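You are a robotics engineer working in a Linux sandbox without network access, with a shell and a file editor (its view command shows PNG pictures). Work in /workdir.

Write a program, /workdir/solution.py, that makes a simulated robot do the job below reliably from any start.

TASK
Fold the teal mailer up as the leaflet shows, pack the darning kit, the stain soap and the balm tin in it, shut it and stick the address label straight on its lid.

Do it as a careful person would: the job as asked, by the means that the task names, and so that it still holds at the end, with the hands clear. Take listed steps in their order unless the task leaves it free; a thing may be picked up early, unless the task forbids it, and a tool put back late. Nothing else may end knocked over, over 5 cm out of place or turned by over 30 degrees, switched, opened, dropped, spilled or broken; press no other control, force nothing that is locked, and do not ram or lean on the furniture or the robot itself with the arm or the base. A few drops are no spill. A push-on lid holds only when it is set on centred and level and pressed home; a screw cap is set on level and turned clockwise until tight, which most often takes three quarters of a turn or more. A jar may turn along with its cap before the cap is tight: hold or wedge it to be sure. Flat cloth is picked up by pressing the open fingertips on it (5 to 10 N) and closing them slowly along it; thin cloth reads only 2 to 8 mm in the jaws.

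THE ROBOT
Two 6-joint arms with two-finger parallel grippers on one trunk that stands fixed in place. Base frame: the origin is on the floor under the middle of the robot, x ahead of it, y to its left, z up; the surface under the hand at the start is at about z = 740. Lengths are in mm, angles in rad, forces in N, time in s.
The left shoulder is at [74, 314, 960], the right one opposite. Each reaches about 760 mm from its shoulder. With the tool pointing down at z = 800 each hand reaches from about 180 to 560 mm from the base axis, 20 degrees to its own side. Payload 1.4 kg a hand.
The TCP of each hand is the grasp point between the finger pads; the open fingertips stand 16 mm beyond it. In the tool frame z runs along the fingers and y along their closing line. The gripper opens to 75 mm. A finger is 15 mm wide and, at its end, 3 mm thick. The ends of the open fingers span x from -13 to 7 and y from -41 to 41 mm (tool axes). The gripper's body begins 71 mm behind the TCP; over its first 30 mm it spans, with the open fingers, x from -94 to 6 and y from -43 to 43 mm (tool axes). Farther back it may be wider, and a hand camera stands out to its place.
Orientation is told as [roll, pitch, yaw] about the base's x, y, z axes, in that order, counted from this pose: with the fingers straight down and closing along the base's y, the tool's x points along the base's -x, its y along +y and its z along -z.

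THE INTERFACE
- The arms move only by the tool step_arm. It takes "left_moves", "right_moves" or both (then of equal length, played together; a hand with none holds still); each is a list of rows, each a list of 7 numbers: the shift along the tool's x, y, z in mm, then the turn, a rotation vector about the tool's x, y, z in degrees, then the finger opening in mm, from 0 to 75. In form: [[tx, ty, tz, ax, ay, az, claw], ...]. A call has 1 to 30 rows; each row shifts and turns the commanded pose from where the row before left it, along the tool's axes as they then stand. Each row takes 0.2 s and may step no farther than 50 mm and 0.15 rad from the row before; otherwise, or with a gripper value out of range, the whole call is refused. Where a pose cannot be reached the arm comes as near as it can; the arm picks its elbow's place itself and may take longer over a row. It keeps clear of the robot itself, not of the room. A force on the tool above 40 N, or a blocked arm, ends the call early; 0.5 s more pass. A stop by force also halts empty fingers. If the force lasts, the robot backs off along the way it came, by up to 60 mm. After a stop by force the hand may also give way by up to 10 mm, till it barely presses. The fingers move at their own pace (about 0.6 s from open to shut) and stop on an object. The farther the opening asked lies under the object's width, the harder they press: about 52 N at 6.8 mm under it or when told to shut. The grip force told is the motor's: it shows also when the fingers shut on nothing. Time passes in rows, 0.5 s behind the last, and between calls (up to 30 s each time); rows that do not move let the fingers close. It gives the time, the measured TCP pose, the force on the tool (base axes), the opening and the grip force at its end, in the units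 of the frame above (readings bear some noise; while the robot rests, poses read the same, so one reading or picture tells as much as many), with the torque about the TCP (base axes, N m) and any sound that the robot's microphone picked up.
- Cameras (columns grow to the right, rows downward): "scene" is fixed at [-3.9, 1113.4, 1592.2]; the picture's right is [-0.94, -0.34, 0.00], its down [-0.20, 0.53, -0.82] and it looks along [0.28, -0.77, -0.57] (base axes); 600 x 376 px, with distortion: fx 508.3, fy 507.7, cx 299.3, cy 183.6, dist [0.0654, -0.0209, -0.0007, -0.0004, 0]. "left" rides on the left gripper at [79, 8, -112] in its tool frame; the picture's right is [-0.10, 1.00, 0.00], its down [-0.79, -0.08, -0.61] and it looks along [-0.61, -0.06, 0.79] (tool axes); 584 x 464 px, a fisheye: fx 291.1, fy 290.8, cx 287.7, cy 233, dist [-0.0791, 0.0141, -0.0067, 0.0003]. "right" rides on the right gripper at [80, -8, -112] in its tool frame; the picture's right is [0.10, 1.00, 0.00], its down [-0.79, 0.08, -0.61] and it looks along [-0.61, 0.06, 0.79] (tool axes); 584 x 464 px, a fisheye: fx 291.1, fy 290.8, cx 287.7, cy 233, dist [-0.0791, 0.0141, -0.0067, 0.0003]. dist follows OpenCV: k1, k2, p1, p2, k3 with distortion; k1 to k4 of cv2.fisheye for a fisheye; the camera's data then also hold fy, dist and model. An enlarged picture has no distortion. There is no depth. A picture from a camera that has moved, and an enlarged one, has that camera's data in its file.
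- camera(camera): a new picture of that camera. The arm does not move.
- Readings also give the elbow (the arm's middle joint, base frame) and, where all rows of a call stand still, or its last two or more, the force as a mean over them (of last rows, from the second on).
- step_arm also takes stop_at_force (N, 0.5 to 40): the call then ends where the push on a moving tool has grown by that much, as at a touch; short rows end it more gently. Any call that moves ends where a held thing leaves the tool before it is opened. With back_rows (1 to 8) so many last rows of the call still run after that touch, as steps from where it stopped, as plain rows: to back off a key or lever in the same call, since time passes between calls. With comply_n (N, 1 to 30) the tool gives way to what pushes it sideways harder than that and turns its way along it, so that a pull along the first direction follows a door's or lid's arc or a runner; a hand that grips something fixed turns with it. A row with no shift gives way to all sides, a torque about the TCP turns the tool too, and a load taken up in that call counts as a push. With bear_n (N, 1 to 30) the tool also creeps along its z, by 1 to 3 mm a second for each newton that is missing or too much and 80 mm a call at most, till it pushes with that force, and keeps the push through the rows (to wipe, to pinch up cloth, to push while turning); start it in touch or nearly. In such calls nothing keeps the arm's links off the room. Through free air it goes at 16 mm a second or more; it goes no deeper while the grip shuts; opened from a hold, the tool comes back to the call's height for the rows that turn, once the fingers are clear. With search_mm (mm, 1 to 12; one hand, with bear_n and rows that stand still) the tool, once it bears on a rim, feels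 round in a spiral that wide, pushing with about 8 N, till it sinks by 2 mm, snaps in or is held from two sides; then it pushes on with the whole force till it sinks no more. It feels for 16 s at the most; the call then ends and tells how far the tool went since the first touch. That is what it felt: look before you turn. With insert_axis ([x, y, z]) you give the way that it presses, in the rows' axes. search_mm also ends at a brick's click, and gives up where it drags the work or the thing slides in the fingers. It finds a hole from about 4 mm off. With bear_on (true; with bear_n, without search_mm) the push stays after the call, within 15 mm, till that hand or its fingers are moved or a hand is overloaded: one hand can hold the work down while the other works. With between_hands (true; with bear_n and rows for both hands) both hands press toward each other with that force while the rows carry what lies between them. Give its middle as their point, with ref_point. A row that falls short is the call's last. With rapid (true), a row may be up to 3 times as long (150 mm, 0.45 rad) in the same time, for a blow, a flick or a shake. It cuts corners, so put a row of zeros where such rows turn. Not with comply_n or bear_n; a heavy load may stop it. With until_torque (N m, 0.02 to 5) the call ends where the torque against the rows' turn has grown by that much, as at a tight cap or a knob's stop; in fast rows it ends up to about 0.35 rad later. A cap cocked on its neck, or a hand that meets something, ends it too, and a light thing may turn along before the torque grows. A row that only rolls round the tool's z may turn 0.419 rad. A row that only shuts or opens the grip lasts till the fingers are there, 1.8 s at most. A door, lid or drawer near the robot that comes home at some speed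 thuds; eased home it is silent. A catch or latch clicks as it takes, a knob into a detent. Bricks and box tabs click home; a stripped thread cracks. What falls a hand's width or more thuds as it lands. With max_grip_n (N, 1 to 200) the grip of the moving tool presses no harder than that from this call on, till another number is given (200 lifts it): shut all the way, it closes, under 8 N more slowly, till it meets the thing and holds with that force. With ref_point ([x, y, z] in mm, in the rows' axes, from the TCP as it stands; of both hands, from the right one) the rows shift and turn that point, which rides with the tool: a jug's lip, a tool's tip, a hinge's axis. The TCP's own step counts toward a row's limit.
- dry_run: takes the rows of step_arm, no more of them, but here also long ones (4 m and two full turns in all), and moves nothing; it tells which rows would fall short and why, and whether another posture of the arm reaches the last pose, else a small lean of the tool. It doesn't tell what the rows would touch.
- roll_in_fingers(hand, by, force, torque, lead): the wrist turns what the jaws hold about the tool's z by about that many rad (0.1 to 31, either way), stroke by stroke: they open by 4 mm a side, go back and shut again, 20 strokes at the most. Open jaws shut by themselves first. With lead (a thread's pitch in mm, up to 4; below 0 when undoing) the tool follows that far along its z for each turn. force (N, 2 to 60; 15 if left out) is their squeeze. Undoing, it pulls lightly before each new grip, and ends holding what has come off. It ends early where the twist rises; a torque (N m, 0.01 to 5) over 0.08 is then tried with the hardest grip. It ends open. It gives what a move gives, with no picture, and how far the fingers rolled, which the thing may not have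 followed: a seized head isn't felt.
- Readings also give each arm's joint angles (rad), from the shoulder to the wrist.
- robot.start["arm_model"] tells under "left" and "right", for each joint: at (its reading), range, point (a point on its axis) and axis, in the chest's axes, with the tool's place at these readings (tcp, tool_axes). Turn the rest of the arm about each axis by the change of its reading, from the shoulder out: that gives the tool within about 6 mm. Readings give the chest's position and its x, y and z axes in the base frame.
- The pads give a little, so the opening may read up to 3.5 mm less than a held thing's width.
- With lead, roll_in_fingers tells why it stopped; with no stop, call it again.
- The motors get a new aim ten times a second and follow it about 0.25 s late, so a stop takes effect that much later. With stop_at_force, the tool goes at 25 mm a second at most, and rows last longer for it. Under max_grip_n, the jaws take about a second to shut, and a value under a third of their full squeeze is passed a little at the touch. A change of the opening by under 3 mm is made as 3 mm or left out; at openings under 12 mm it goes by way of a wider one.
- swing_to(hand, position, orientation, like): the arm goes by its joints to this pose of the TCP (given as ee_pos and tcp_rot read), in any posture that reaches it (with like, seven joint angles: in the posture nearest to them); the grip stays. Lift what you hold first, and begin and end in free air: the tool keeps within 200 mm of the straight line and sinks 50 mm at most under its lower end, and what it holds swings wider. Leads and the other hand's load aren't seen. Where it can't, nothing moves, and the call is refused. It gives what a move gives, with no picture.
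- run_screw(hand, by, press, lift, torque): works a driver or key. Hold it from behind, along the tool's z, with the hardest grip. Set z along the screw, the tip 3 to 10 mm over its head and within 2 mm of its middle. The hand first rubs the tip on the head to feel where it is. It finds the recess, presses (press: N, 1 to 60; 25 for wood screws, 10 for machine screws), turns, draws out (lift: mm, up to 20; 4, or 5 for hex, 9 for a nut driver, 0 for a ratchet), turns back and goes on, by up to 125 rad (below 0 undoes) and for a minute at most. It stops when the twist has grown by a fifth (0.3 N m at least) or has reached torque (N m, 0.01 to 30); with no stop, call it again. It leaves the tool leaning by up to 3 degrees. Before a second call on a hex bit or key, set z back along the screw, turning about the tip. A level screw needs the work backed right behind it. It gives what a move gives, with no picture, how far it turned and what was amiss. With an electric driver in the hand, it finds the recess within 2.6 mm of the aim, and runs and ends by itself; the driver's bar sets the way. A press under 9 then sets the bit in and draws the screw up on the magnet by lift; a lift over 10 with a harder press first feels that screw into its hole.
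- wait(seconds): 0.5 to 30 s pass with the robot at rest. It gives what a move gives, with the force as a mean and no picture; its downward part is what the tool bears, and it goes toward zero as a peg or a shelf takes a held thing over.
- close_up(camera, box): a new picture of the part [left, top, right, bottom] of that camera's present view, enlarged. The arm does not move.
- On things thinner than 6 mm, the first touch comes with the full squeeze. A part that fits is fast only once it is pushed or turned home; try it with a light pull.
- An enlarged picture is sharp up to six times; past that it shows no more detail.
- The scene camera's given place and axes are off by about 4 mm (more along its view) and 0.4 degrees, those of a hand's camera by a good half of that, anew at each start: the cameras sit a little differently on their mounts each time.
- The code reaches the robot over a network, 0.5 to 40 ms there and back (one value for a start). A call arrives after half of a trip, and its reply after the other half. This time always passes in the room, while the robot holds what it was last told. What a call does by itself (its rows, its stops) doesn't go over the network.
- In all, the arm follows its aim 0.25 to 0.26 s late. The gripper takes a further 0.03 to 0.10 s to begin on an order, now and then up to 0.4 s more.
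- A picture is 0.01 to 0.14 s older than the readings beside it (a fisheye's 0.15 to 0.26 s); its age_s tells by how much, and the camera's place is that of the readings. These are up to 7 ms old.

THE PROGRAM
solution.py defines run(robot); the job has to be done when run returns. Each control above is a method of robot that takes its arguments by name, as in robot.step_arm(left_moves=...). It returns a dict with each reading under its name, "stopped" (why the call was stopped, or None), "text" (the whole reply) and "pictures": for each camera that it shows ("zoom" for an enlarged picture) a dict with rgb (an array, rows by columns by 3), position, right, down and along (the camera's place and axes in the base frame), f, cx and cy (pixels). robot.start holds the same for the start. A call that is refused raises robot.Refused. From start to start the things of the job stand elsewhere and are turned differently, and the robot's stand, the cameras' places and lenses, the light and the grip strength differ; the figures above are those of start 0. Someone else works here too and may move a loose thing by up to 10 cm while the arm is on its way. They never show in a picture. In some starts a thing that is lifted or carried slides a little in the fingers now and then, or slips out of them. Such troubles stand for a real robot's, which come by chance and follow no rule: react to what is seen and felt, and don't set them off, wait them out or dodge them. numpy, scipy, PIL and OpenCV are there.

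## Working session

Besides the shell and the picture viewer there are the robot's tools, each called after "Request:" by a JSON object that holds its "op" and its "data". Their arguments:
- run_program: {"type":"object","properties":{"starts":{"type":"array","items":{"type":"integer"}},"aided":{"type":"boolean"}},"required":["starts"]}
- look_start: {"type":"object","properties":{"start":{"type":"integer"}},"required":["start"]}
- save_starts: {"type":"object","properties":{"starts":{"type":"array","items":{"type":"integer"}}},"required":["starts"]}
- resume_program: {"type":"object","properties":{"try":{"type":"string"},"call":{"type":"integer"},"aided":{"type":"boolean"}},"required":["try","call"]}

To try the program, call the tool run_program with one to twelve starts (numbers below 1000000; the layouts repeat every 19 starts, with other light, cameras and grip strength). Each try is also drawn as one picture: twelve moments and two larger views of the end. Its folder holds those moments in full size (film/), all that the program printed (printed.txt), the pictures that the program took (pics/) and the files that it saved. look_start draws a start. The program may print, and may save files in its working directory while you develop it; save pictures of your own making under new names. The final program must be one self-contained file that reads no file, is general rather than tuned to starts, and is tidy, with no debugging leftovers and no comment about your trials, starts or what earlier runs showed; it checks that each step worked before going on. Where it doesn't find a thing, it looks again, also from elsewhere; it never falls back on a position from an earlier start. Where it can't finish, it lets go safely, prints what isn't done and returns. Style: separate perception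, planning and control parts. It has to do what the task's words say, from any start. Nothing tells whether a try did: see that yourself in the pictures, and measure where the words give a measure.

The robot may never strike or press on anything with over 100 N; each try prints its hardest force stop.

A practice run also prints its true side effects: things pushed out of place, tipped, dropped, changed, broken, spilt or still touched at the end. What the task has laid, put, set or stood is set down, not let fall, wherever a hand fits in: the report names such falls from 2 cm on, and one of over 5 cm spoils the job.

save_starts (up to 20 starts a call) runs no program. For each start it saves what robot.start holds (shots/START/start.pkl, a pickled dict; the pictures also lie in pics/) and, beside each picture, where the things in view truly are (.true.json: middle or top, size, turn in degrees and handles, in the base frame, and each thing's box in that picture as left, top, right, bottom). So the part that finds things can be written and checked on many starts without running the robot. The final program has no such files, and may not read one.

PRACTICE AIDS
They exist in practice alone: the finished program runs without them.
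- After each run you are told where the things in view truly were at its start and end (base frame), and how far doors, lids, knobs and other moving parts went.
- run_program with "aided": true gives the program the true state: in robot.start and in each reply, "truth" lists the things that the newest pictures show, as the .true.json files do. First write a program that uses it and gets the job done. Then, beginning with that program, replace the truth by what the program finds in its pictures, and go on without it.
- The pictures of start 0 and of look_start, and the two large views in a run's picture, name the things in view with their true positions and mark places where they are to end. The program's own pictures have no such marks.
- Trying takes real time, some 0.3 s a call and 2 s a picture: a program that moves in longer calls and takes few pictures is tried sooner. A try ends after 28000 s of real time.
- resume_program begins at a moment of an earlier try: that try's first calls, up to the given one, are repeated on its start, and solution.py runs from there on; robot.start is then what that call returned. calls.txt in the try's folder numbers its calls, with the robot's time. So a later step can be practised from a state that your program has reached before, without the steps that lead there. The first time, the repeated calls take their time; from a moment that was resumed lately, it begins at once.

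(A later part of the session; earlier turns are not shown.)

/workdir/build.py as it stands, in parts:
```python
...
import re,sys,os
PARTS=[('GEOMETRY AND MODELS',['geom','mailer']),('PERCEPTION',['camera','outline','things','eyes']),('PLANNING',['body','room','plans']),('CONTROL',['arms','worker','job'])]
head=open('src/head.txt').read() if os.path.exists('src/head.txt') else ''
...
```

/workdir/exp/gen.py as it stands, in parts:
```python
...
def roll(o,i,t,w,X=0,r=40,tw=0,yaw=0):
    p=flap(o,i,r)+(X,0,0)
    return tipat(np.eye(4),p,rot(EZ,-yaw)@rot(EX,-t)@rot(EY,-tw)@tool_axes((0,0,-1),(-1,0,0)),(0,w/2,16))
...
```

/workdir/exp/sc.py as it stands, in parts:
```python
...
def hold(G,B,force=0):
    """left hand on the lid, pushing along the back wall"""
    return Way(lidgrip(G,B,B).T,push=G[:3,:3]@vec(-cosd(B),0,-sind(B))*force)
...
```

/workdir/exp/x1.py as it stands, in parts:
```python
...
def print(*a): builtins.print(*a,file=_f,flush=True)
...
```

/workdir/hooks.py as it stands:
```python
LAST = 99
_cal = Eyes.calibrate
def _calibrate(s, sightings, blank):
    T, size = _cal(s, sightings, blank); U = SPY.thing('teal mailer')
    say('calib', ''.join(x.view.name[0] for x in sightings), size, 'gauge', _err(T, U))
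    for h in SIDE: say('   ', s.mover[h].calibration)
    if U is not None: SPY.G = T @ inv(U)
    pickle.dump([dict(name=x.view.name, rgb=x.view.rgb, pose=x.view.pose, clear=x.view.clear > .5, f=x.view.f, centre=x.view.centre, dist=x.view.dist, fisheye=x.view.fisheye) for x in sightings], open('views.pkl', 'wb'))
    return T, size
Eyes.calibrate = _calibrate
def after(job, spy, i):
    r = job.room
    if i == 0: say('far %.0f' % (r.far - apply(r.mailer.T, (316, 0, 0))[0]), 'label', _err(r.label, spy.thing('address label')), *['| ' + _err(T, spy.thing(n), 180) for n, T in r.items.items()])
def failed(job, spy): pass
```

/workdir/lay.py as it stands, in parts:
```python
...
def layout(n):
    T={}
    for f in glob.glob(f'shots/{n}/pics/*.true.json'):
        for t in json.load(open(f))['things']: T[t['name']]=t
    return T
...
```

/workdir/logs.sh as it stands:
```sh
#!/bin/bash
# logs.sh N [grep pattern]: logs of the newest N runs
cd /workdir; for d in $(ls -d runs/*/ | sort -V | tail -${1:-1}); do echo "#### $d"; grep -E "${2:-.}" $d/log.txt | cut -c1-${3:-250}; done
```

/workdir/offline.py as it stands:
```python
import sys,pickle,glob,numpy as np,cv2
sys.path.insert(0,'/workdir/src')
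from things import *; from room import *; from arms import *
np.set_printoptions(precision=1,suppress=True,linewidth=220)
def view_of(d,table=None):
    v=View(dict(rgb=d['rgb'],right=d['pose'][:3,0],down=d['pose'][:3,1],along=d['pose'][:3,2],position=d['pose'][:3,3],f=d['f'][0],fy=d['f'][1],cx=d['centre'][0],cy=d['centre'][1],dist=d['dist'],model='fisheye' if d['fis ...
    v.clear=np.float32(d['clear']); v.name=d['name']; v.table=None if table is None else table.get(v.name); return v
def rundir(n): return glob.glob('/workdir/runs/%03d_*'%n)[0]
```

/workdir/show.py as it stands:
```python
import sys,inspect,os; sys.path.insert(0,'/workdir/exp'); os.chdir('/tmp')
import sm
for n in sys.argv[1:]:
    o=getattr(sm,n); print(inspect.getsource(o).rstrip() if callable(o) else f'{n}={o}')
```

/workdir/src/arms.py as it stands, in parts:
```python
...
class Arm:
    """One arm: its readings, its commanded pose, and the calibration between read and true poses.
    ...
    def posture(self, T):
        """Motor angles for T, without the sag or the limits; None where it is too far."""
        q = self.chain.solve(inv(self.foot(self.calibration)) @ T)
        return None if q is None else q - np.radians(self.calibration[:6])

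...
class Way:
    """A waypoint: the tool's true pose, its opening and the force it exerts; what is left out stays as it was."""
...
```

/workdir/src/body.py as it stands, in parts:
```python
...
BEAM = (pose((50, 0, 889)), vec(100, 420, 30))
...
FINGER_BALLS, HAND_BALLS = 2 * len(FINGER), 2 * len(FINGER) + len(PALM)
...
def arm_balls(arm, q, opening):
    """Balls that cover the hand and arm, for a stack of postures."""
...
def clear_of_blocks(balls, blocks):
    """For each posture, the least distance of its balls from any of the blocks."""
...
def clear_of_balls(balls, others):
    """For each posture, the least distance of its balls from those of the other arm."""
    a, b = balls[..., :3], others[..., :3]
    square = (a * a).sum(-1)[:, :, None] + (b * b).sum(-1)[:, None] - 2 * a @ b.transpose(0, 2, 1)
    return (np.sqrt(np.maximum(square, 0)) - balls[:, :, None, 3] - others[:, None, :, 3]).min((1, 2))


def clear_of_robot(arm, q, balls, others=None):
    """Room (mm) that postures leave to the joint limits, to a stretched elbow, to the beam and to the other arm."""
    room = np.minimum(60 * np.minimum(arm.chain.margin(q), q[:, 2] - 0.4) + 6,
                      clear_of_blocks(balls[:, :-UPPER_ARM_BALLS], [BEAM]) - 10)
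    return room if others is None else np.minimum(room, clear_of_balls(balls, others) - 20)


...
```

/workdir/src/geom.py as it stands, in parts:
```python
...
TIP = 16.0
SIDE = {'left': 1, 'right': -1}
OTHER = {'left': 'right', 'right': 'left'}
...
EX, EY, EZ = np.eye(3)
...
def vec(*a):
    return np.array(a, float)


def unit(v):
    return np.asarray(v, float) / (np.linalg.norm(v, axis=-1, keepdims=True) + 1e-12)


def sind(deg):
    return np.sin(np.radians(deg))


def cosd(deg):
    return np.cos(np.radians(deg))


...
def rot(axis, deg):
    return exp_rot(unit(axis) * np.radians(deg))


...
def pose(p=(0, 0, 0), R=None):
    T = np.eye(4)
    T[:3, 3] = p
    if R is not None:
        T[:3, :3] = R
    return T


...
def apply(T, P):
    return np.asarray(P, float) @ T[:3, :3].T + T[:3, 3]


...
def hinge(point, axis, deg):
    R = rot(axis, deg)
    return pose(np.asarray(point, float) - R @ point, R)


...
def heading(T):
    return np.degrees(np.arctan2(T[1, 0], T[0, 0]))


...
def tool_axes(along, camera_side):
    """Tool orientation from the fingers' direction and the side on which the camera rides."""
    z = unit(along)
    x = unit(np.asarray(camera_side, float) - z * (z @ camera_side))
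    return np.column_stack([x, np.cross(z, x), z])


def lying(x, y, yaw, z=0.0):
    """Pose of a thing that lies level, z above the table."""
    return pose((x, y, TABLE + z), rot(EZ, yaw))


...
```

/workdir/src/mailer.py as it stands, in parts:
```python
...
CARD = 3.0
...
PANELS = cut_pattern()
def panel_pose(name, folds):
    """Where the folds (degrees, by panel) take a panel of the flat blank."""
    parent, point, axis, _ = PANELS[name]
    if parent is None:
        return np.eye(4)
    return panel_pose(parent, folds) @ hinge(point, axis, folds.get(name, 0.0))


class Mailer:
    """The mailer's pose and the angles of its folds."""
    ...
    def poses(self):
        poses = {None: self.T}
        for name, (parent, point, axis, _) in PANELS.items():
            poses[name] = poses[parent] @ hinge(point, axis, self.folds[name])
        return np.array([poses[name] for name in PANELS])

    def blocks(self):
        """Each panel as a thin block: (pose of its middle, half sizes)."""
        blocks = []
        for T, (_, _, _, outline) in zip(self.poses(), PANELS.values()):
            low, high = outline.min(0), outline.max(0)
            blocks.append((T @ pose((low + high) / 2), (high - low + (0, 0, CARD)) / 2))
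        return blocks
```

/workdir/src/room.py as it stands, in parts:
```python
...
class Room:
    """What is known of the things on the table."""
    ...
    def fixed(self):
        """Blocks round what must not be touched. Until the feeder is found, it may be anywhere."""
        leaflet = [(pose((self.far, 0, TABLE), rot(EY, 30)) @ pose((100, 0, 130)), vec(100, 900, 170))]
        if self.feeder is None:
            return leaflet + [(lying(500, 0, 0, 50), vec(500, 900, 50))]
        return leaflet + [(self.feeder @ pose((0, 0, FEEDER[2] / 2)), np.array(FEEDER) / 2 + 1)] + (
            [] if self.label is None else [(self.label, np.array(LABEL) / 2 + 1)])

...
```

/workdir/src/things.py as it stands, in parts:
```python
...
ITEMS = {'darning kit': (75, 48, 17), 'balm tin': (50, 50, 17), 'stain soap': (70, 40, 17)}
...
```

```bash
cd /workdir && python3 show.py s_wing s_press s_back unpress; for n in 027 031; do grep -v "^import\|^from\|^sys" runs/${n}_start9/solution.py | cut -c1-300; done; cut -c1-170 runs/025_start9/log.txt | head -20; cut -c1-190 runs/060_start9/log.txt | head -12
```

```text
def s_wing(x,G=pose((350,10,740),rot(EZ,12))):
    drag(x,G); x.pic('scene',[290,170,400,260]); M=x.M()
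    scoop2(x,M,lambda t:None); mark(x,'scooped')
def s_press(x):
    x.pic('scene',[200,150,400,330]); M=x.M()
    press(x,'right',M,(-12,-60),tool_axes((.8,.4,-1),(0,-1,0)),18); mark(x,'wing')
def s_back(x,G=pose((435,15,740),rot(EZ,-8))):
    M=x.M()
    x.go('left',[slot(M,p) for p in (10,20,35,50,65,80,95)]+[lidgrip(M,95,102,30),lidgrip(M,102,110,0)],rest=3); x.say('grip','left',M); x.clear('grip',M,back=102,lid=8)
    unpress(x,'right',(-20,-60,25)); x.go('right',shifted(x['right'].aim,(0,-130,40)))
    x.goal=G; x.go('left',[lidgrip(G,112,120),lidgrip(G,126,135),lidgrip(G,141,150),Way(push=(0,0,-3))],speed=60,turn=20,rest=2); x.say('over','left',G)
    x.clear('over',G,back=140,lid=9); look(x,(0,0,60)); x.take(x.robot.wait(seconds=30)); x.say('held','left',G)
    x.go('left',[Way(push=(0,0,0)),lidgrip(G,120,125),lidgrip(G,100,102)],rest=2); x.say('up','left',G); mark(x,'back done')
def unpress(x,h,d=(0,0,50)):
    x.go(h,[Way(push=(0,0,0)),shifted(x[h].aim,d)])
def run(robot):
    x=X(robot)
    if FAKE: s_wing(x); s_press(x); x.go('left',[slot(x.M(),p) for p in (10,20,35,50,65,80,95)])
    s_back2(x)
def run(robot):
    x=X(robot)
    if FAKE: s_wing(x); s_press(x); s_back(x)
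    s_front(x); s_front2(x)
== wing t=28.8 [346.0, 0.0, 741.0] 13 t0 B=5.8 L=2.1 lw=9.4 rbe=1.3 rfe=1.3 ro=0.7 rt=0.8
back 35 tip [172.2  79.8  66.5] err [  7.9   9.5 -13.7] F [ 2.7  1.5 -3.9] w35.6 | [349.0, -2.0, 741.0] 11 t0 B=20.2 L=7.9 lw=22.7 rbe=1.3 rfe=1.3 ri=0.6 ro=0.5 rt=0.8
back 65 tip [115.3  80.4 112.6] err [ 7.9  7.6 -6.7] F [ 3.1  1.  -2.9] w35.5 | [351.0, -2.0, 741.0] 10 t0 B=56.8 L=7.9 lw=16.7 rbe=1.3 rfe=1.3 ro=0.5 rt=0.8
back 95 tip [ 49.3  78.2 125.8] err [9.7 2.6 0.2] F [ 3.2  0.6 -0.4] w35.5 | [351.0, -2.0, 741.0] 10 t0 B=88.9 L=7.7 lw=9.1 rbe=1.3 rfe=1.3 ro=0.5 rt=0.8
back 140 tip [-17.9  64.5 109.8] err [27.6 -7.4 27.4] F [2.7 6.8 7.5] w34.7 | [346.0, -7.0, 741.0] 14 t0 B=120 L=1.6 lw=9.1 rbe=1.2 rfe=1.2 rt=0.8 tuck flap=-3.1
== back125 t=37.6 [346.0, -7.0, 741.0] 14 t0 B=120 L=1.6 lw=9.1 rbe=1.2 rfe=1.2 rt=0.8 tuck flap=-3.1
0 120.0 120.0 1.6 -> [346.0, -7.0, 741.0] 14 t0 B=57.8 L=0.9 lw=9 rbe=1.2 rfe=1.2 rt=0.8 tuck flap=-1.2
5 120.0 120.0 1.4 -> [344.0, -10.0, 741.0] 17 t0 B=56.4 L=0.5 lw=9 rbe=1.2 rfe=1.2 ro=0.3 rt=0.8 tuck flap=-0.8
10 121.7 121.7 -0.8 -> [343.0, -10.0, 741.0] 17 t0 B=56.5 L=0.4 lw=7.3 rbe=1.1 rfe=1.1 rt=0.8 tuck flap=-1.4
30 121.1 121.1 -0.1 -> [344.0, -11.0, 741.0] 17 t0 B=58.2 L=0.3 lw=6.5 rbe=1.1 rfe=1.1 rt=0.8 tuck flap=-1.4
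60 121.9 122.2 -1.4 -> [344.0, -11.0, 741.0] 17 t0 B=56.3 L=0.3 lw=6.8 rbe=1.1 rfe=1.1 rt=0.8 tuck flap=-1.4
tipped tip [157.5  76.8 118.3] err [-0.3  0.8  0.4] F [-3.3  0.7  0.2] w2.3 | [422.0, 8.0, 782.0] 34 t23 B=76.2 F=1.1 L=-4.1 lbe=-27.6 lw=1.3 rfe=1.1 ri=0.6 rt=0.8
   STOP None ['right hand out of reach, approached as far as the arm can: row 17 (row 17: joint 6 at its end (1 is at the shoulder); short by 2.0 mm and 0.052 rad)']
pinch tip [-65.7 -65.3  89. ] err [10.8  0.6  9.8] F [-0.6  0.2  0.8] w4.7 | [424.0, 10.0, 783.0] 35 t26 B=79.7 F=15.4 L=-4.3 lbe=-27.2 lo=0.5 lw=0.4 rfe=1.1 rt=0.8
down tip [-56.5 -64.8  28.8] err [ 8.1  1.2 -2.7] F [-0.6 -0.3  4.9] w2.2 | [421.0, 10.0, 742.0] 35 t0 B=90.4 F=84.9 L=-1.6 lbe=-32.4 rbe=-35.1 rfe=1.1 rt=0.8
== front 88 t=100.5 [421.0, 10.0, 742.0] 35 t0 B=90.4 F=84.9 L=-1.6 lbe=-32.4 rbe=-35.1 rfe=1.1 rt=0.8
hold tip [-56.3 -67.9  27.6] err [ 7.2 -1.6 -3.7] F [ 0.8  1.1 12.2] w2.2 | [409.0, 9.0, 742.0] -5 t0 B=89 F=87 L=-0.6 lw=5.5 rbe=-35.2 rfe=1.1 ri=0.6 rt=0.7
== held t=108.5 [409.0, 9.0, 742.0] -5 t0 B=89 F=87 L=-0.6 lw=5.5 rbe=-35.2 rfe=1.1 ri=0.6 rt=0.7
front ear tip [-39.4  65.1  12. ] err [ 6.7  3.8 -1.9] F [ 3.6  1.5 -1.3] w0.0 | [410.0, 9.0, 742.0] -6 t0 B=89 F=86.9 lbe=-32.6 lfe=154 rfe=1.1 rt=0.7
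== front ear t=127.2 [410.0, 9.0, 741.0] -6 t0 F=86.9 lbe=-32.6 lfe=91.3 lw=5.5 rfe=1.1 rt=0.7
behind tip [132.3 134.8   6.8] err [-2.6 -0.2 -5.2] F [ 3.6  0.4 -1.3] w0.0 | [410.0, 9.0, 742.0] -6 t0 B=89 F=86.9 lbe=-32.6 lw=5.5 rfe=1.1 rt=0.7
back ear tip [ 74.2 143.8   9.5] err [ 2.1  0.7 -2.4] F [ 2.2  0.7 -0.7] w0.0 | [410.0, 9.0, 741.0] -6 t0 F=86.9 lbe=2.2 lfe=91.3 lw=5.5 rfe=1.1 rt=0.7
back ear tip [ 61.8 143.3   9.1] err [ 1.9  0.9 -2.9] F [ 3.8  0.7 -1.2] w0.0 | [410.0, 9.0, 742.0] -6 t0 F=86.9 lbe=14.4 lfe=91.3 lw=5.5 rfe=1.1 rt=0.7
```

```bash
cd /workdir
cat > src/plans.py <<'E'
import numpy as np
from geom import *
from mailer import *
from arms import *
from things import *

# Ways are laid out in the mailer's frame for a hand that works on its left side; placed() mirrors them for the right.
UPRIGHT = tool_axes(-EZ, -EX)
NO_PUSH = (0, 0, 0)


def placed(T, hand, ways):
    """Ways in the base frame, from ways in the frame T."""
    if isinstance(ways, Way):
        return placed(T, hand, [ways])[0]
    S = np.diag([1.0, SIDE[hand], 1, 1])
    return [Way(None if w.T is None else T @ S @ w.T @ S, w.opening,
                None if w.push is None else T[:3, :3] @ S[:3, :3] @ w.push) for w in ways]


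def tip_at(point, R, x=0.0, y=0.0, back=0.0):
    """The tool's pose that puts the point (x, y) of its fingertips' plane at a place, or so far back from it."""
    return pose(point, R) @ pose((-x, -y, -TIP - back))


def slanted(forward=0.0, inward=0.0, yaw=0.0):
    """The upright tool, turned by yaw and then with its fingers pointing forward and toward the mailer's middle."""
    return rot(EX, -inward) @ rot(EY, -forward) @ rot(EZ, -yaw) @ UPRIGHT


def on_panel(name, folds, x, y, under=0.0):
    """A point of the flat blank after folding; under is its distance from the card's middle on the outer side."""
    return apply(panel_pose(name, folds), (x, y, CARD / 2 - under))


def drag_way(x, y, z):
    """A fingertip in the corner between the side flap and the back ear."""
    return Way(tip_at((x, y, z), tool_axes((0.3, -0.2, -1), -EX)), 0)


def scoop_ways():
    """The outer finger pushes the wing's edge up by friction, turns its flat side under it and slides in."""
    def way(y, z, tilt, twist=0, yaw=10):
        R = rot(EZ, -yaw) @ rot(EX, -tilt) @ rot(EY, -twist) @ UPRIGHT
        return Way(tip_at((203, 150 + y, z), R, -6, 37.5), 75)
    return [way(18, 45, 12), way(13, 8, 12), way(13, -5, 12), way(-16, -3, 12),
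            way(-16, 19, 12), way(-16, 19, 12, 32), way(-16, 19, 56, 32), way(-32, 12, 58, 10, -12)]


def backstop_ways():
    """A fingertip at the other wing's edge, which keeps the blank from sliding while it is scooped."""
    return [Way(tip_at((203, 150 + y, z), slanted(22, 5), 7, -3), 0)
            for y, z in ((18, 45), (13, 8), (13, -5), (-14, -3), (13, 5), (13, 45))]


def pin_base_ways():
    R = tool_axes((0.8, -0.4, -1), EY)
    return [Way(tip_at((-12, 60, z), R), 0, NO_PUSH) for z in (45, 12, 2)] + [Way(push=(0, 0, -18))]


def raise_lid_way(angle, back=0.0):
    """The outer finger under the lid, with lid and back wall at an angle."""
    turn, slope = np.interp(angle, (30, 90), (-12, 28)), np.interp(angle, (0, 70, 100), (32, 10, 0))
    y, depth = (np.interp(angle, (10, 20), pair) for pair in ((115, 76), (32, 14)))
    R = rot(EZ, -turn) @ rot(EX, slope - 90) @ UPRIGHT
    point = (np.interp(angle, (10, 60), (197, 194)), y, -1.5 - depth * np.tan(np.radians(slope)))
    return Way(panel_pose('back', {'back': angle}) @ tip_at(point, R, 0, 17.5, back), 35)


LID_GRIP = tip_at((194, 76, 0), rot(EZ, -33) @ rot(EX, -90) @ UPRIGHT)


def lid_way(back, lid=0.0, grip=LID_GRIP, tilt=0.0, opening=0.0, push=NO_PUSH):
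    """The lid pinched from the side; tilt rocks the mailer backward, so that its front comes off the table."""
    return Way(rocked(tilt) @ panel_pose('lid', {'back': back, 'lid': lid}) @ grip, opening, push)


def rocked(tilt):
    return hinge((112, 0, 0), EY, tilt)


def press_back_way(angle, under=0.0, force=0.0):
    """A fingertip on the outside of the back wall, which leans in over the base."""
    R = tool_axes((0.05, -0.21, -1), (-0.82, 0.57, 0))
    return Way(tip_at(on_panel('back', {'back': angle}, 120, 40, under + 1.5), R), 0, (-0.25 * force, 0, -force))


def front_way(angle, slope=0.0, opening=0.0, back=0.0, push=NO_PUSH):
    """The front wall pinched near one end."""
    R = rot(EY, slope) @ tool_axes((cosd(30), -sind(30), 0), EY)
    return Way(panel_pose('front', {'front': angle}) @ tip_at((-94, 66, CARD / 2), R, back=back), opening, push)


def ear_way(wall, angle, reach=42.0, z=14.0, off=7.0):
    """A fingertip on the outside of an ear of the upright front or back wall."""
    if wall == 'front':
        s, R = -1, tool_axes((0.176, -0.839, -1), (-0.94, 0.342, 0))
    else:
        s, R = 1, rot(EZ, 0.6 * max(angle - 90, 0)) @ slanted(15, np.interp(angle, (60, 120), (52, 28)))
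    point = (s * (64 - reach * sind(angle) + off * cosd(angle)), 100 + reach * cosd(angle) + off * sind(angle), z)
    return Way(tip_at(point, R), 0)


def ear_ways(wall):
    """The ways to an ear, through its fold (far beyond square, since it springs back) and away again."""
    if wall == 'front':
        approach = [ear_way(wall, -45, 90, 90), ear_way(wall, -45, 75, 30), ear_way(wall, -45, 54)]
        fold = [ear_way(wall, a) for a in (-10, 20, 50, 75, 100, 125, 145, 165)]
    else:
        round_it = [Way(tip_at(p, slanted(15, 52)), 0)
                    for p in ((60, 230, 60), (138, 190, 25), (135, 135, 12), (100, 138, 12), (72, 143, 12))]
        approach = round_it[:3]
        fold = round_it[3:] + [ear_way(wall, a, z=12 if a < 40 else 14) for a in (15, 35, 50, 75, 100, 125, 145, 170)]
    away = [ear_way(wall, a) for a in (135, 110, 85)] + [ear_way(wall, 70, off=15), ear_way(wall, 70, 60, 70, 70)]
    return approach, fold, away


def flap_point(outer, inner, reach, under):
    """A point on the outside of the inner wall; inner is the sum of the two creases on the wall's top."""
    folds = {'left outer': outer, 'left top': inner / 2, 'left inner': inner / 2}
    return on_panel('left inner', folds, 0, 178 + reach, under + 1.5)


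def flap_push(angle, force):
    return 0, -force * sind(angle), force * cosd(angle)


def under_flap_ways():
    """The outer finger goes under the side flap, while the other hand tips the mailer."""
    R = rot(EZ, 15) @ slanted(10, 52)
    return [Way(tip_at((-10, y, z), R, 0, 37.5), 75) for y, z in ((270, 100), (258, 33), (198, 33))]


def raise_flap_ways():
    """The ways that break the outer wall's crease, and those that lead away."""
    def way(outer, tilt, x, reach, forward, force):
        R = rot(EY, -forward) @ slanted(0, tilt)
        return Way(tip_at(flap_point(outer, 0, reach, 2) + (x, 0, 0), R, 0, 37.5), 75, flap_push(outer, force))
    return ([way(22, 55, -12, 27, 10, 2), way(36, 55, -14, 25, 12, 3), way(55, 44, -22, 30, 24, 2),
             way(72, 32, -25, 35, 24, 2), way(92, 24, -25, 35, 24, 2)],
            [way(70, 35, -25, 40, 24, 0), way(45, 48, -25, 45, 24, 0), way(36, 50, -25, 110, 10, 0)])


def roll_ways(outer=34.0):
    """The inner finger rolls the flap over the ears, till the jaws straddle the double wall."""
    def way(outer, inner, tilt, opening, force, reach, under=3, forward=22):
        point = flap_point(outer, inner, reach, under) + (-20, 0, 0)
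        return Way(tip_at(point, slanted(forward, tilt), 0, -opening / 2), opening, flap_push(outer + inner, force))
    return [way(outer, 0, 42, 0, 0, 95, forward=15), way(outer + 2, 0, 42, 0, 0, 42, forward=15),
            way(55, 0, 36, 20, 2, 42, forward=20), way(75, 0, 25, 50, 2, 44), way(92, 0, 15, 75, 2, 45),
            way(92, 30, 8, 75, 4, 45), way(92, 65, 0, 75, 4, 45), way(92, 100, -7, 75, 4, 45, 1),
            way(91, 130, -7, 66, 3, 48, 0), way(90, 156, -3, 36, 2, 48, 0)]


def wall_way(z, opening=None, push=NO_PUSH, x=-20.0, y=99.5, forward=22.0):
    """The jaws over the double side wall."""
    return Way(tip_at((x, y, z), slanted(forward)), opening, push)


def wall_top_way(z, force=0.0, y=96.5):
    """A fingertip across the top of the double wall."""
    return Way(tip_at((-5, y, z), slanted(15, 0, -90)), 0, (0, 0, -force))


def wall_hold_way(z=35.0, opening=None):
    return wall_way(z, opening, x=-22, forward=33)


def tuck_twist_way(lid, tuck, lean, opening=10.0, back=0.0):
    """The tuck flap between the fingers, whose tips lie at its crease."""
    point = on_panel('tuck', {'back': 90, 'lid': lid, 'tuck': tuck}, 257, 30)
    return Way(tip_at(point, rot(EY, -lean) @ rot(EX, -30) @ tool_axes(-EZ, EY), back=back), opening)


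def tuck_twist_ways():
    way = tuck_twist_way
    return ([way(0, 0, 10, 40, 70), way(0, 0, 10, 40), way(0, 0, 8, 14)],
            [way(-3, 20, 28), way(-6, 50, 54), way(-10, 75, 75), way(-12, 95, 93)],
            [way(-5, 70, 68), way(0, 50, 52, 30), way(0, 50, 52, 30, 85)])


def wing_twist_ways():
    """The wing between the fingers, whose tips lie at its crease: the ways in, through the twist and out."""
    def way(angle, lead=0, opening=10, back=0):
        T, pitch = panel_pose('left wing', {'back': 90, 'left wing': angle}), np.interp(angle, (0, 70), (30, 17))
        R = T[:3, :3] @ rot(EX, lead) @ tool_axes((-sind(pitch), -cosd(pitch), 0), -EX)
        return Way(tip_at(apply(T, (198.5, 102, CARD / 2)), R, back=back), opening)
    return ([way(0, 0, 45, 80), way(0, 0, 45)], [way(0), way(20, 6), way(55, 6), way(90, 7)],
            [way(50), way(48, 0, 30), way(48, 0, 30, 80)])


def wing_way(lid, wing, opening, force=0.0, down=0.0, under=3.0, back=0.0):
    """One finger on the outside of the wing and the other behind the lid; shut, they lay the wing on the lid."""
    folds = {'back': 90, 'lid': lid, 'left wing': wing}
    L, low = panel_pose('lid', folds)[:3, :3], np.clip(lid / 55, 0, 1)
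    pitch = 24 + 21 * low
    R = rot(EY, 3) @ L @ rot(EX, -10 * low) @ tool_axes((-sind(pitch), -cosd(pitch), 0), EX)
    point = on_panel('left wing', folds, 216.5, 92 + np.interp(wing, (130, 178), (40, 34)), under)
    push = (0, panel_pose('left wing', folds)[1, 2] * force, -down)
    return Way(tip_at(point, R, 0, np.sign(R[:, 1] @ L[:, 2]) * opening / 2, back), opening, push)


def wing_fold_ways(wing=48.0):
    return ([wing_way(3, wing - 3, 50, under=15, back=45), wing_way(3, wing - 3, 50, under=15), wing_way(3, wing, 50, under=10)],
            [wing_way(3, *w) for w in ((65, 58, 1.5), (90, 60, 3), (110, 56, 4), (130, 42, 4), (155, 22, 2), (178, 0, 0))])


def wing_release_ways(lid):
    return [wing_way(lid, *w) for w in ((155, 24), (130, 46), (100, 62), (80, 62))] + [wing_way(lid, 80, 62, back=60)]


def lower_lid_way(lid, inward, down):
    way = wing_way(lid, 178, 0, down=down)
    return Way(way.T, 0, way.push - inward * vec(cosd(lid), 0, sind(lid)))


def across_lid(lean):
    return rot(EY, -lean) @ rot(EX, -22) @ tool_axes(-EZ, EY)


def knee_way(lid, tuck, opening, lean, force=0.0, down=0.0, up=0.0):
    """One finger on the outside of the tuck flap and the other behind the lid."""
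    folds, R = {'back': 90, 'lid': lid, 'tuck': tuck}, across_lid(lean)
    push = panel_pose('tuck', folds)[:3, 2] * force - down * EZ
    return Way(tip_at(on_panel('tuck', folds, 295, 25, 3) + up * EZ, R, 0, -np.sign(R[0, 1]) * opening / 2), opening, push)


def knee_ways(lid, tuck):
    """The ways to the tuck flap of the half lowered lid, those that fold it, and those that lead it into the box."""
    return ([knee_way(lid, tuck, 70, 0, up=up) for up in (50, 8)],
            [knee_way(lid, *w) for w in ((55, 70, 0, 2), (75, 72, 3, 3.5), (95, 66, 6, 5), (110, 58, 10, 5.5))],
            [knee_way(lid, 114, 38, 12, down=6)] + [knee_way(a, 114, 38, a - 33, down=8) for a in (56, 63, 70)])


def press_lid_way(lid, opening=0.0, force=0.0, under=3.0, lean=10.0):
    R = across_lid(lean)
    point = on_panel('lid', {'back': 90, 'lid': lid}, 217.5, 25, under)
    return Way(tip_at(point, R, 0, np.sign(R[0, 1]) * opening / 2), opening, (0, 0, -force))


LID_TOP = 70.0
PACKING_LEAN = 30.0
PACKING_PLACES = {'darning kit': 38.0, 'balm tin': -38.0, 'stain soap': 0.0}


def item_way(z, opening=None, lean=PACKING_LEAN, yaw=0.0):
    """The jaws across an item, in the item's frame, with the item z above its place."""
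    return Way(tip_at((0, 0, z + 4 + 7 * abs(sind(lean))), rot(EZ, yaw) @ slanted(lean), 0, 0) , opening)


def label_way(grip, inside, z, opening=None):
    """The jaws on the label's near end, in the frame of that end; grip is (pitch, heading, side of the camera)."""
    pitch, turn, side = grip
    return Way(tip_at((inside, 0, z), rot(EY, pitch) @ rot(EZ, turn) @ tool_axes(EX, side * EY)), opening)


def pick_label_ways(grip):
    return ([label_way(grip, -30, 45, 24), label_way(grip, -15, 0, 24), label_way(grip, 12, 0, 24)],
            [label_way(grip, inside, z) for inside, z in ((14, 15), (20, 40), (10, 90))])


def lay_label_ways(grip):
    """The label's far end meets the lid first; the held end then comes down in an arc about it."""
    arc = [label_way(grip, 90 - np.sqrt(78 ** 2 - min(z, 45) ** 2), z) for z in (90, 50, 40, 25, 12, 5)]
    return arc, [label_way(grip, 12, 7, 10), label_way(grip, -25, 7), label_way(grip, -25, 40)]


def smooth_label_way(x, y, z, force=0.0):
    return Way(tip_at((x, y, z), rot(EX, -25) @ slanted(15)), 0, (0, 0, -force))
E
cat > src/stages.py <<'E'
import numpy as np
from geom import *
from mailer import *
from body import *
from plans import *

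WALLS_UP = {'front': 88, 'back': 88, 'left back ear': -35, 'right back ear': -35}


def side_done(hand):
    return {f'{hand} {part}': 90 for part in ('front ear', 'back ear', 'outer', 'top', 'inner')}


BOX_UP = WALLS_UP | side_done('left') | side_done('right')


def postures_for(arm, ways):
    """Postures and balls along ways, or None where one of them is too far."""
    q = [arm.posture(w.T) for w in ways if w.T is not None]
    if any(p is None for p in q):
        return None, None
    return np.array(q), arm_balls(arm, np.array(q), max(w.opening or 0 for w in ways))


def outline_balls(mailer):
    points = [apply(T, np.linspace(outline, np.roll(outline, -1, 0), 4)[:-1].reshape(-1, 3))
              for T, (_, _, _, outline) in zip(mailer.poses(), PANELS.values())]
    points = np.vstack(points)
    return np.c_[points, np.full(len(points), 4.0)][None]


class Stage:
    """A part of the job, as far as it matters for where the mailer has to lie.

    Each scene names the folds and the ways of one hand or both; two hands have equally many ways, or one has only one.
    """

    def __init__(self, nominal, *scenes):
        self.nominal = vec(*nominal)
        self.scenes = [(Mailer(np.eye(4), folds), ways) for folds, ways in scenes]
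        self.shapes = [(outline_balls(mailer), mailer.blocks()[2:5]) for mailer, _ in self.scenes]

    def outline(self, T, index=0):
        balls = self.shapes[index][0]
        return np.concatenate([apply(T, balls[..., :3]), balls[..., 3:]], -1)

    def balls(self, arms, T):
        """All that the arms and the mailer take up."""
        found = [postures_for(arms[h], placed(T, h, w))[1] for _, ways in self.scenes for h, w in ways.items()]
        found += [self.outline(T, i) for i in range(len(self.scenes))]
        return np.vstack([b.reshape(-1, 4) for b in found if b is not None])

    def room(self, arms, T, blocks, floor=-np.inf):
        """The least room (mm) that is left anywhere with the mailer at T; gives up early under floor."""
        least = np.inf
        for index, (_, ways) in enumerate(self.scenes):
            least = min(least, clear_of_blocks(self.outline(T, index), blocks)[0] - 6)
            lid, others = [(T @ B, half) for B, half in self.shapes[index][1]], None
            for hand, local in ways.items():
                q, balls = postures_for(arms[hand], placed(T, hand, local))
                if q is None:
                    return -300.0
                least = min(least, clear_of_robot(arms[hand], q, balls, others).min(), clear_of_blocks(balls, blocks).min() - 4,
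                            clear_of_blocks(balls[:, HAND_BALLS:], lid).min() + 4)
                others = balls
            if least < floor:
                break
        return least

    def place(self, arms, blocks, start, allowed=None):
        """The pose near the nominal one that leaves enough room, also on the way there from start."""
        here = vec(*start[:2, 3], heading(start))
        room_here = clear_of_blocks(self.outline(start), blocks)[0]

        def merit(p, best=-np.inf):
            T = lying(*p)
            cost = 0.04 * np.linalg.norm((p - self.nominal) * (1, 1, 3))
            if allowed is not None and not allowed(T):
                return -np.inf
            swept = np.concatenate([self.outline(lying(*(here + s * (p - here)))) for s in (0.2, 0.4, 0.6, 0.8)])
            on_the_way = clear_of_blocks(swept, blocks).min() + max(0, 14 - room_here)
            return min(self.room(arms, T, blocks, best + cost), on_the_way, 14) - cost

        random = np.random.default_rng(0)
        best = max((merit(p), i, p) for i, p in enumerate((self.nominal, here)))
        for k in range(0 if best[0] > 13 else 260):
            centre, width = (self.nominal, 1.0) if k < 90 else (best[2], 0.5 - 0.0017 * k)
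            p = centre + random.normal(size=3) * (50, 60, 16) * width
            best = max(best, (merit(p, best[0]), k + 2, p))
        return lying(*best[2])


def flat(*groups):
    return [way for group in groups for way in group]


def side_scenes(hand, hold, folds):
    """The scenes in which a hand folds the ears and rolls the wall on its side, while the other one holds."""
    other = OTHER[hand]
    ears = flat(*ear_ways('front')[:2], *ear_ways('back')[:2])[::2]
    wall = flat(under_flap_ways(), *raise_flap_ways(), roll_ways()[::2], [wall_way(15, 20), wall_top_way(70)])
    return [(folds, {other: [hold], hand: ears}), (folds, {other: [hold], hand: wall}),
            (folds, {other: [Way(tipped_for(hand) @ hold.T)]})]


def tipped_for(hand):
    """How the holding hand tips the mailer to lift this hand's flap, in the holding hand's mirrored frame."""
    return hinge((0, 159, 0), EX, -11) if hand == 'left' else hinge((0, 104.5, 0), EX, -12)


def make_stages():
    wing_in, wing_twist, wing_out = wing_twist_ways()
    wing = flat(wing_in, wing_twist[1::2], wing_out[-1:], wing_fold_ways()[0][:1], wing_fold_ways()[1][1::2])
    knee = knee_ways(44, 42)
    packing = [Way(pose((0, y, CARD)) @ item_way(z).T, 56) for y in PACKING_PLACES.values() for z in (0, 80)]
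    return {
        'scoop': Stage((350, 10, 12),
                       ({}, {'right': backstop_ways()[3:4], 'left': scoop_ways()}),
                       ({}, {'right': pin_base_ways()[2:3],
                             'left': [raise_lid_way(a) for a in (10, 35, 65, 95)] + [lid_way(102, 8)]})),
        'back': Stage((425, 5, -20),
                      ({'back': 141, 'lid': 7}, {'left': [lid_way(141, 7), lid_way(154, 1)],
                                                 'right': [press_back_way(138, 50), press_back_way(154)]})),
        'front': Stage((400, 10, 33),
                       ({'back': 88}, {'left': [lid_way(74, tilt=26)] * 2 + [lid_way(84, tilt=7), lid_way(88)],
                                       'right': [Way(rocked(26) @ front_way(0, 24, back=back).T, 75) for back in (70, 0)]
                                       + [Way(rocked(7) @ front_way(65).T), front_way(88)]})),
        'left': Stage((400, 10, -6), *side_scenes('left', front_way(90), WALLS_UP)),
        'right': Stage((400, 62, 8), *side_scenes('right', wall_hold_way(), WALLS_UP | side_done('left'))),
        'pack': Stage((400, 100, -10), (BOX_UP, {'left': packing + [wall_hold_way(), wall_hold_way(100)]})),
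        'tuck': Stage((428, 88, -10), (BOX_UP, {'left': [wall_hold_way()], 'right': flat(*tuck_twist_ways())})),
        'shut': Stage((402, 0, 0),
                      (BOX_UP | {'tuck': 45}, {'left': [wall_hold_way()], 'right': wing}),
                      (BOX_UP | {'tuck': 45}, {'right': [wing_way(3, 178, 0)], 'left': wing}),
                      (BOX_UP | {'tuck': 45, 'lid': 44}, {'right': [wing_way(44, 178, 0)], 'left': flat(*knee[:2])}),
                      (BOX_UP | {'tuck': 114, 'lid': 44}, {'left': knee[2][:1], 'right': wing_release_ways(44)[2:]}),
                      (BOX_UP | {'tuck': 100, 'lid': 70}, {'left': knee[2][1:] + [press_lid_way(90)]})),
    }


def can_drag(start, goal):
    """The fingertips in the back corners can only pull the blank toward its front."""
    corners = [(64, 160, 0), (64, -160, 0)]
    pull = (apply(start, corners) - apply(goal, corners)) @ unit(start[:3, 0] + goal[:3, 0])
    return np.allclose(start, goal, atol=0.01) or pull.min() > -3 and pull.max() > 5
E
cat > tplace.py <<'E'
from offline import *; from stages import *; from lay import layout; import time
S=make_stages()
def setup(n):
    st=pickle.load(open(f'shots/{n}/start.pkl','rb')); L=layout(n); m=L['teal mailer']; l=L['address label']
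    r=Room(); r.mailer=Mailer(lying(*m['centre'][:2],m['yaw']+90)); r.label=lying(*l['centre'][:2],l['yaw']+90,75); r.feeder=r.label@pose((38,0,-75)); r.far=apply(r.mailer.T,(316,0,0))[0]+80
    for k in ITEMS: r.items[k]=lying(*L[k]['centre'][:2],L[k]['yaw'])
    return {h:Arm(h,st) for h in SIDE},r
if __name__=='__main__':
  print('   '+''.join('%-20s'%k for k in S))
  for n in map(int,sys.argv[1:]) if sys.argv[1:] else range(19):
    A,r=setup(n); T=r.mailer.T; s='%2d '%n; t=time.time()
    for k,st in S.items():
        G=st.place(A,r.fixed(),T,(lambda G:can_drag(T,G)) if k=='scoop' else None); s+='%3.0f,%4.0f,%3.0f:%3.0f%s   '%(*G[:2,3],heading(G),st.room(A,G,r.fixed()),'*' if np.allclose(G,T) else ' '); T=G
    print(s,'%.0fs'%(time.time()-t),flush=True)
E
sed -i "s/\['body','room','plans'\]/['body','room','plans','stages']/" build.py
(python3 tplace.py 0 1 2 3 4 5 6 7 8 > /tmp/a.txt &  python3 tplace.py 9 10 11 12 13 14 15 16 17 18 > /tmp/b.txt; wait); cat /tmp/a.txt /tmp/b.txt
```

```text
   scoop               back                front               left                right               pack                tuck                shut                
 0 302,  48,  3:-25*   425,   5,-20: 22    400,  10, 33: 15    400,  10, -6: 15    406,  61, 12: 14    400, 100,-10: 39    428,  88,-10: 17    402,   0,  0: 17     2s
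 1 350,  10, 12: 19    425,   5,-20: 22    400,  10, 33: 15    400,  10, -6: 15    399,  65, 13: 14    400, 100,-10: 39    428,  88,-10: 17    402,   0,  0: 17     2s
 2 340, 157,  1: 11    425,   5,-20: 22    400,  10, 33: 15    400,  10, -6: 15    401,  66, 13: 14    400, 100,-10: 39    428,  88,-10: 17    402,   0,  0: 17     2s
 3 244,  33,-11:-70    425,   5,-20: 22    400,  10, 33: 15    400,  10, -6: 15    390,  38, 10: 13    400, 100,-10: 39    428,  88,-10: 17    402,   0,  0: 17     2s
 4 350,  10, 12: 19    425,   5,-20: 22    382,  17, 31: 21    396,  22, -6: 17    366,  93, 14:  9    400, 100,-10: 39    428,  88,-10: 17    402,   0,  0: 17     4s
 5 241,  13, -3:-70    425,   5,-20: 22    400,  10, 33: 15    400,  10, -6: 15    383,  70, 14: 12    400, 100,-10: 39    428,  88,-10: 17    402,   0,  0: 17     2s
 6 345,  79,  6: 14    425,   5,-20: 22    400,  10, 33: 15    400,  10, -6: 16    400,  66, 13: 14    400, 100,-10: 39    428,  88,-10: 17    402,   0,  0: 17     3s
 7 350,  10, 12: 17    425,   5,-20: 22    361,  21, 22: 16    400,  10, -6: 16    365, 158, 16:  4    400, 100,-10: 39    428,  88,-10: 18    402,   0,  0: 17     3s
 8 338,  73,  0:  6    425,   5,-20: 22    400,  10, 33: 15    400,  10, -6: 15    378,  92, 16: 12    400, 100,-10: 39    428,  88,-10: 17    402,   0,  0: 17     2s
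   scoop               back                front               left                right               pack                tuck                shut                
 9 350,  10, 12: 19    425,   5,-20: 22    400,  10, 33: 15    400,  10, -6: 15    396,  65, 13: 14    400, 100,-10: 39    428,  88,-10: 17    402,   0,  0: 17     2s
10 344, -74, 15: 10    425,   5,-20: 22    400,  10, 33: 15    400,  10, -6: 15    401,  66, 13: 14    400, 100,-10: 39    428,  88,-10: 17    402,   0,  0: 17     2s
11 350,  10, 12: 19    425,   5,-20: 22    400,  10, 33: 15    400,  10, -6: 16    406,  61, 12: 14    400, 100,-10: 39    428,  88,-10: 17    402,   0,  0: 17     2s
12 350,  10, 12: 19    425,   5,-20: 22    400,  10, 33: 15    400,  10, -6: 15    401,  66, 13: 14    400, 100,-10: 39    428,  88,-10: 17    402,   0,  0: 17     2s
13 318, 104, -9:-20    425,   5,-20: 22    400,  10, 33: 15    400,  10, -6: 15    406,  61, 12: 14    400, 100,-10: 39    428,  88,-10: 17    402,   0,  0: 17     2s
14 330, -58, 25: 14    425,   5,-20: 22    400,  10, 33: 15    400,  10, -6: 15    401,  66, 13: 14    400, 100,-10: 39    428,  88,-10: 17    402,   0,  0: 17     2s
15 350,  10, 12: 19    425,   5,-20: 22    400,  10, 33: 15    400,  10, -6: 15    406,  61, 12: 14    400, 100,-10: 39    428,  88,-10: 17    402,   0,  0: 17     2s
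16 317,  94, -8:-21    425,   5,-20: 22    366,   7, 22: 14    400,  10, -6: 15    366, 158, 17:  6    400, 100,-10: 39    428,  88,-10: 17    402,   0,  0: 17     3s
17 284, -44, 32: -8    396,  60,-15: 14    390,  42, 29: 14    395,  38, -7: 18    385, 133, 14:  6    400, 100,-10: 39    428,  88,-10: 17    402,   0,  0: 17     5s
18 282,  67,-14:-51    425,   5,-20: 22    400,  10, 33: 15    400,  10, -6: 16    400,  66, 13: 14    400, 100,-10: 39    428,  88,-10: 17    402,   0,  0: 17     2s
```

```bash
cd /workdir && cat > t.py <<'E'
from tplace import *
def why(A,st,T,blocks):
    for i,(m,ways) in enumerate(st.scenes):
        others=None; print(' scene',i,'outline %.0f'%(clear_of_blocks(st.outline(T,i),blocks)[0]))
        for h,w in ways.items():
            q,b=postures_for(A[h],placed(T,h,w))
            if q is None: print('  ',h,'far'); continue
            c=A[h].chain; m=np.minimum(q-c.range[:,0],c.range[:,1]-q)
            print('  ',h,'joint',' '.join('%d:%.2f'%(r.argmin()+1,r.min()) for r in m),'beam',np.int32(clear_of_blocks(b[:,:-6],[BEAM])),'fixed %.0f'%clear_of_blocks(b,blocks).min(),'' if others is None else 'arms %.0f'%clear_of_balls(b,others).min()); others=b
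if __name__=='__main__':
  for n,P in ((5,[(240,-27,-4),(280,10,12),(310,10,12),(330,10,12)]),):
    A,r=setup(n)
    for p in P: print(p); why(A,S['scoop'],lying(*p),r.fixed())
E
python3 t.py
```

```text
(240, -27, -4)
 scene 0 outline 62
   right joint 3:1.01 beam [150] fixed 54 
   left joint 4:0.56 4:0.66 4:0.69 4:0.66 4:0.60 3:1.02 5:0.72 5:0.73 beam [199 194 191 184 188 143 156 166] fixed 112 arms 152
 scene 1 outline 62
   right joint 3:0.31 beam [-59] fixed 238 
   left joint 5:0.57 4:0.48 5:0.39 3:0.45 3:0.31 beam [179 138 140  88  60] fixed 120 arms 101
(280, 10, 12)
 scene 0 outline 25
   right joint 4:1.14 beam [199] fixed 101 
   left joint 4:0.70 4:0.81 4:0.84 4:0.81 4:0.75 3:0.86 3:0.67 5:0.78 beam [189 190 190 196 196 144 135 154] fixed 120 arms 152
 scene 1 outline 25
   right joint 3:0.35 beam [-25] fixed 174 
   left joint 5:0.61 4:0.29 3:0.46 3:0.29 3:0.19 beam [157 111 108  83  61] fixed 137 arms 101
(310, 10, 12)
 scene 0 outline -1
   right joint 4:1.04 beam [189] fixed 75 
   left joint 4:0.61 4:0.71 4:0.74 4:0.71 4:0.65 3:0.99 5:0.77 5:0.78 beam [212 206 204 199 202 174 157 174] fixed 94 arms 152
 scene 1 outline -1
   right joint 3:0.41 beam [0] fixed 153 
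   left joint 5:0.61 4:0.39 5:0.46 3:0.40 3:0.29 beam [174 137 134 113  89] fixed 111 arms 101
(330, 10, 12)
 scene 0 outline -19
   right joint 4:0.96 beam [182] fixed 57 
   left joint 4:0.53 4:0.63 4:0.66 4:0.62 4:0.57 3:1.09 5:0.77 5:0.78 beam [205 199 197 191 195 193 171 185] fixed 77 arms 152
 scene 1 outline -19
   right joint 3:0.46 beam [13] fixed 140 
   left joint 5:0.61 4:0.45 5:0.45 3:0.48 3:0.35 beam [183 151 149 129 102] fixed 94 arms 101
```

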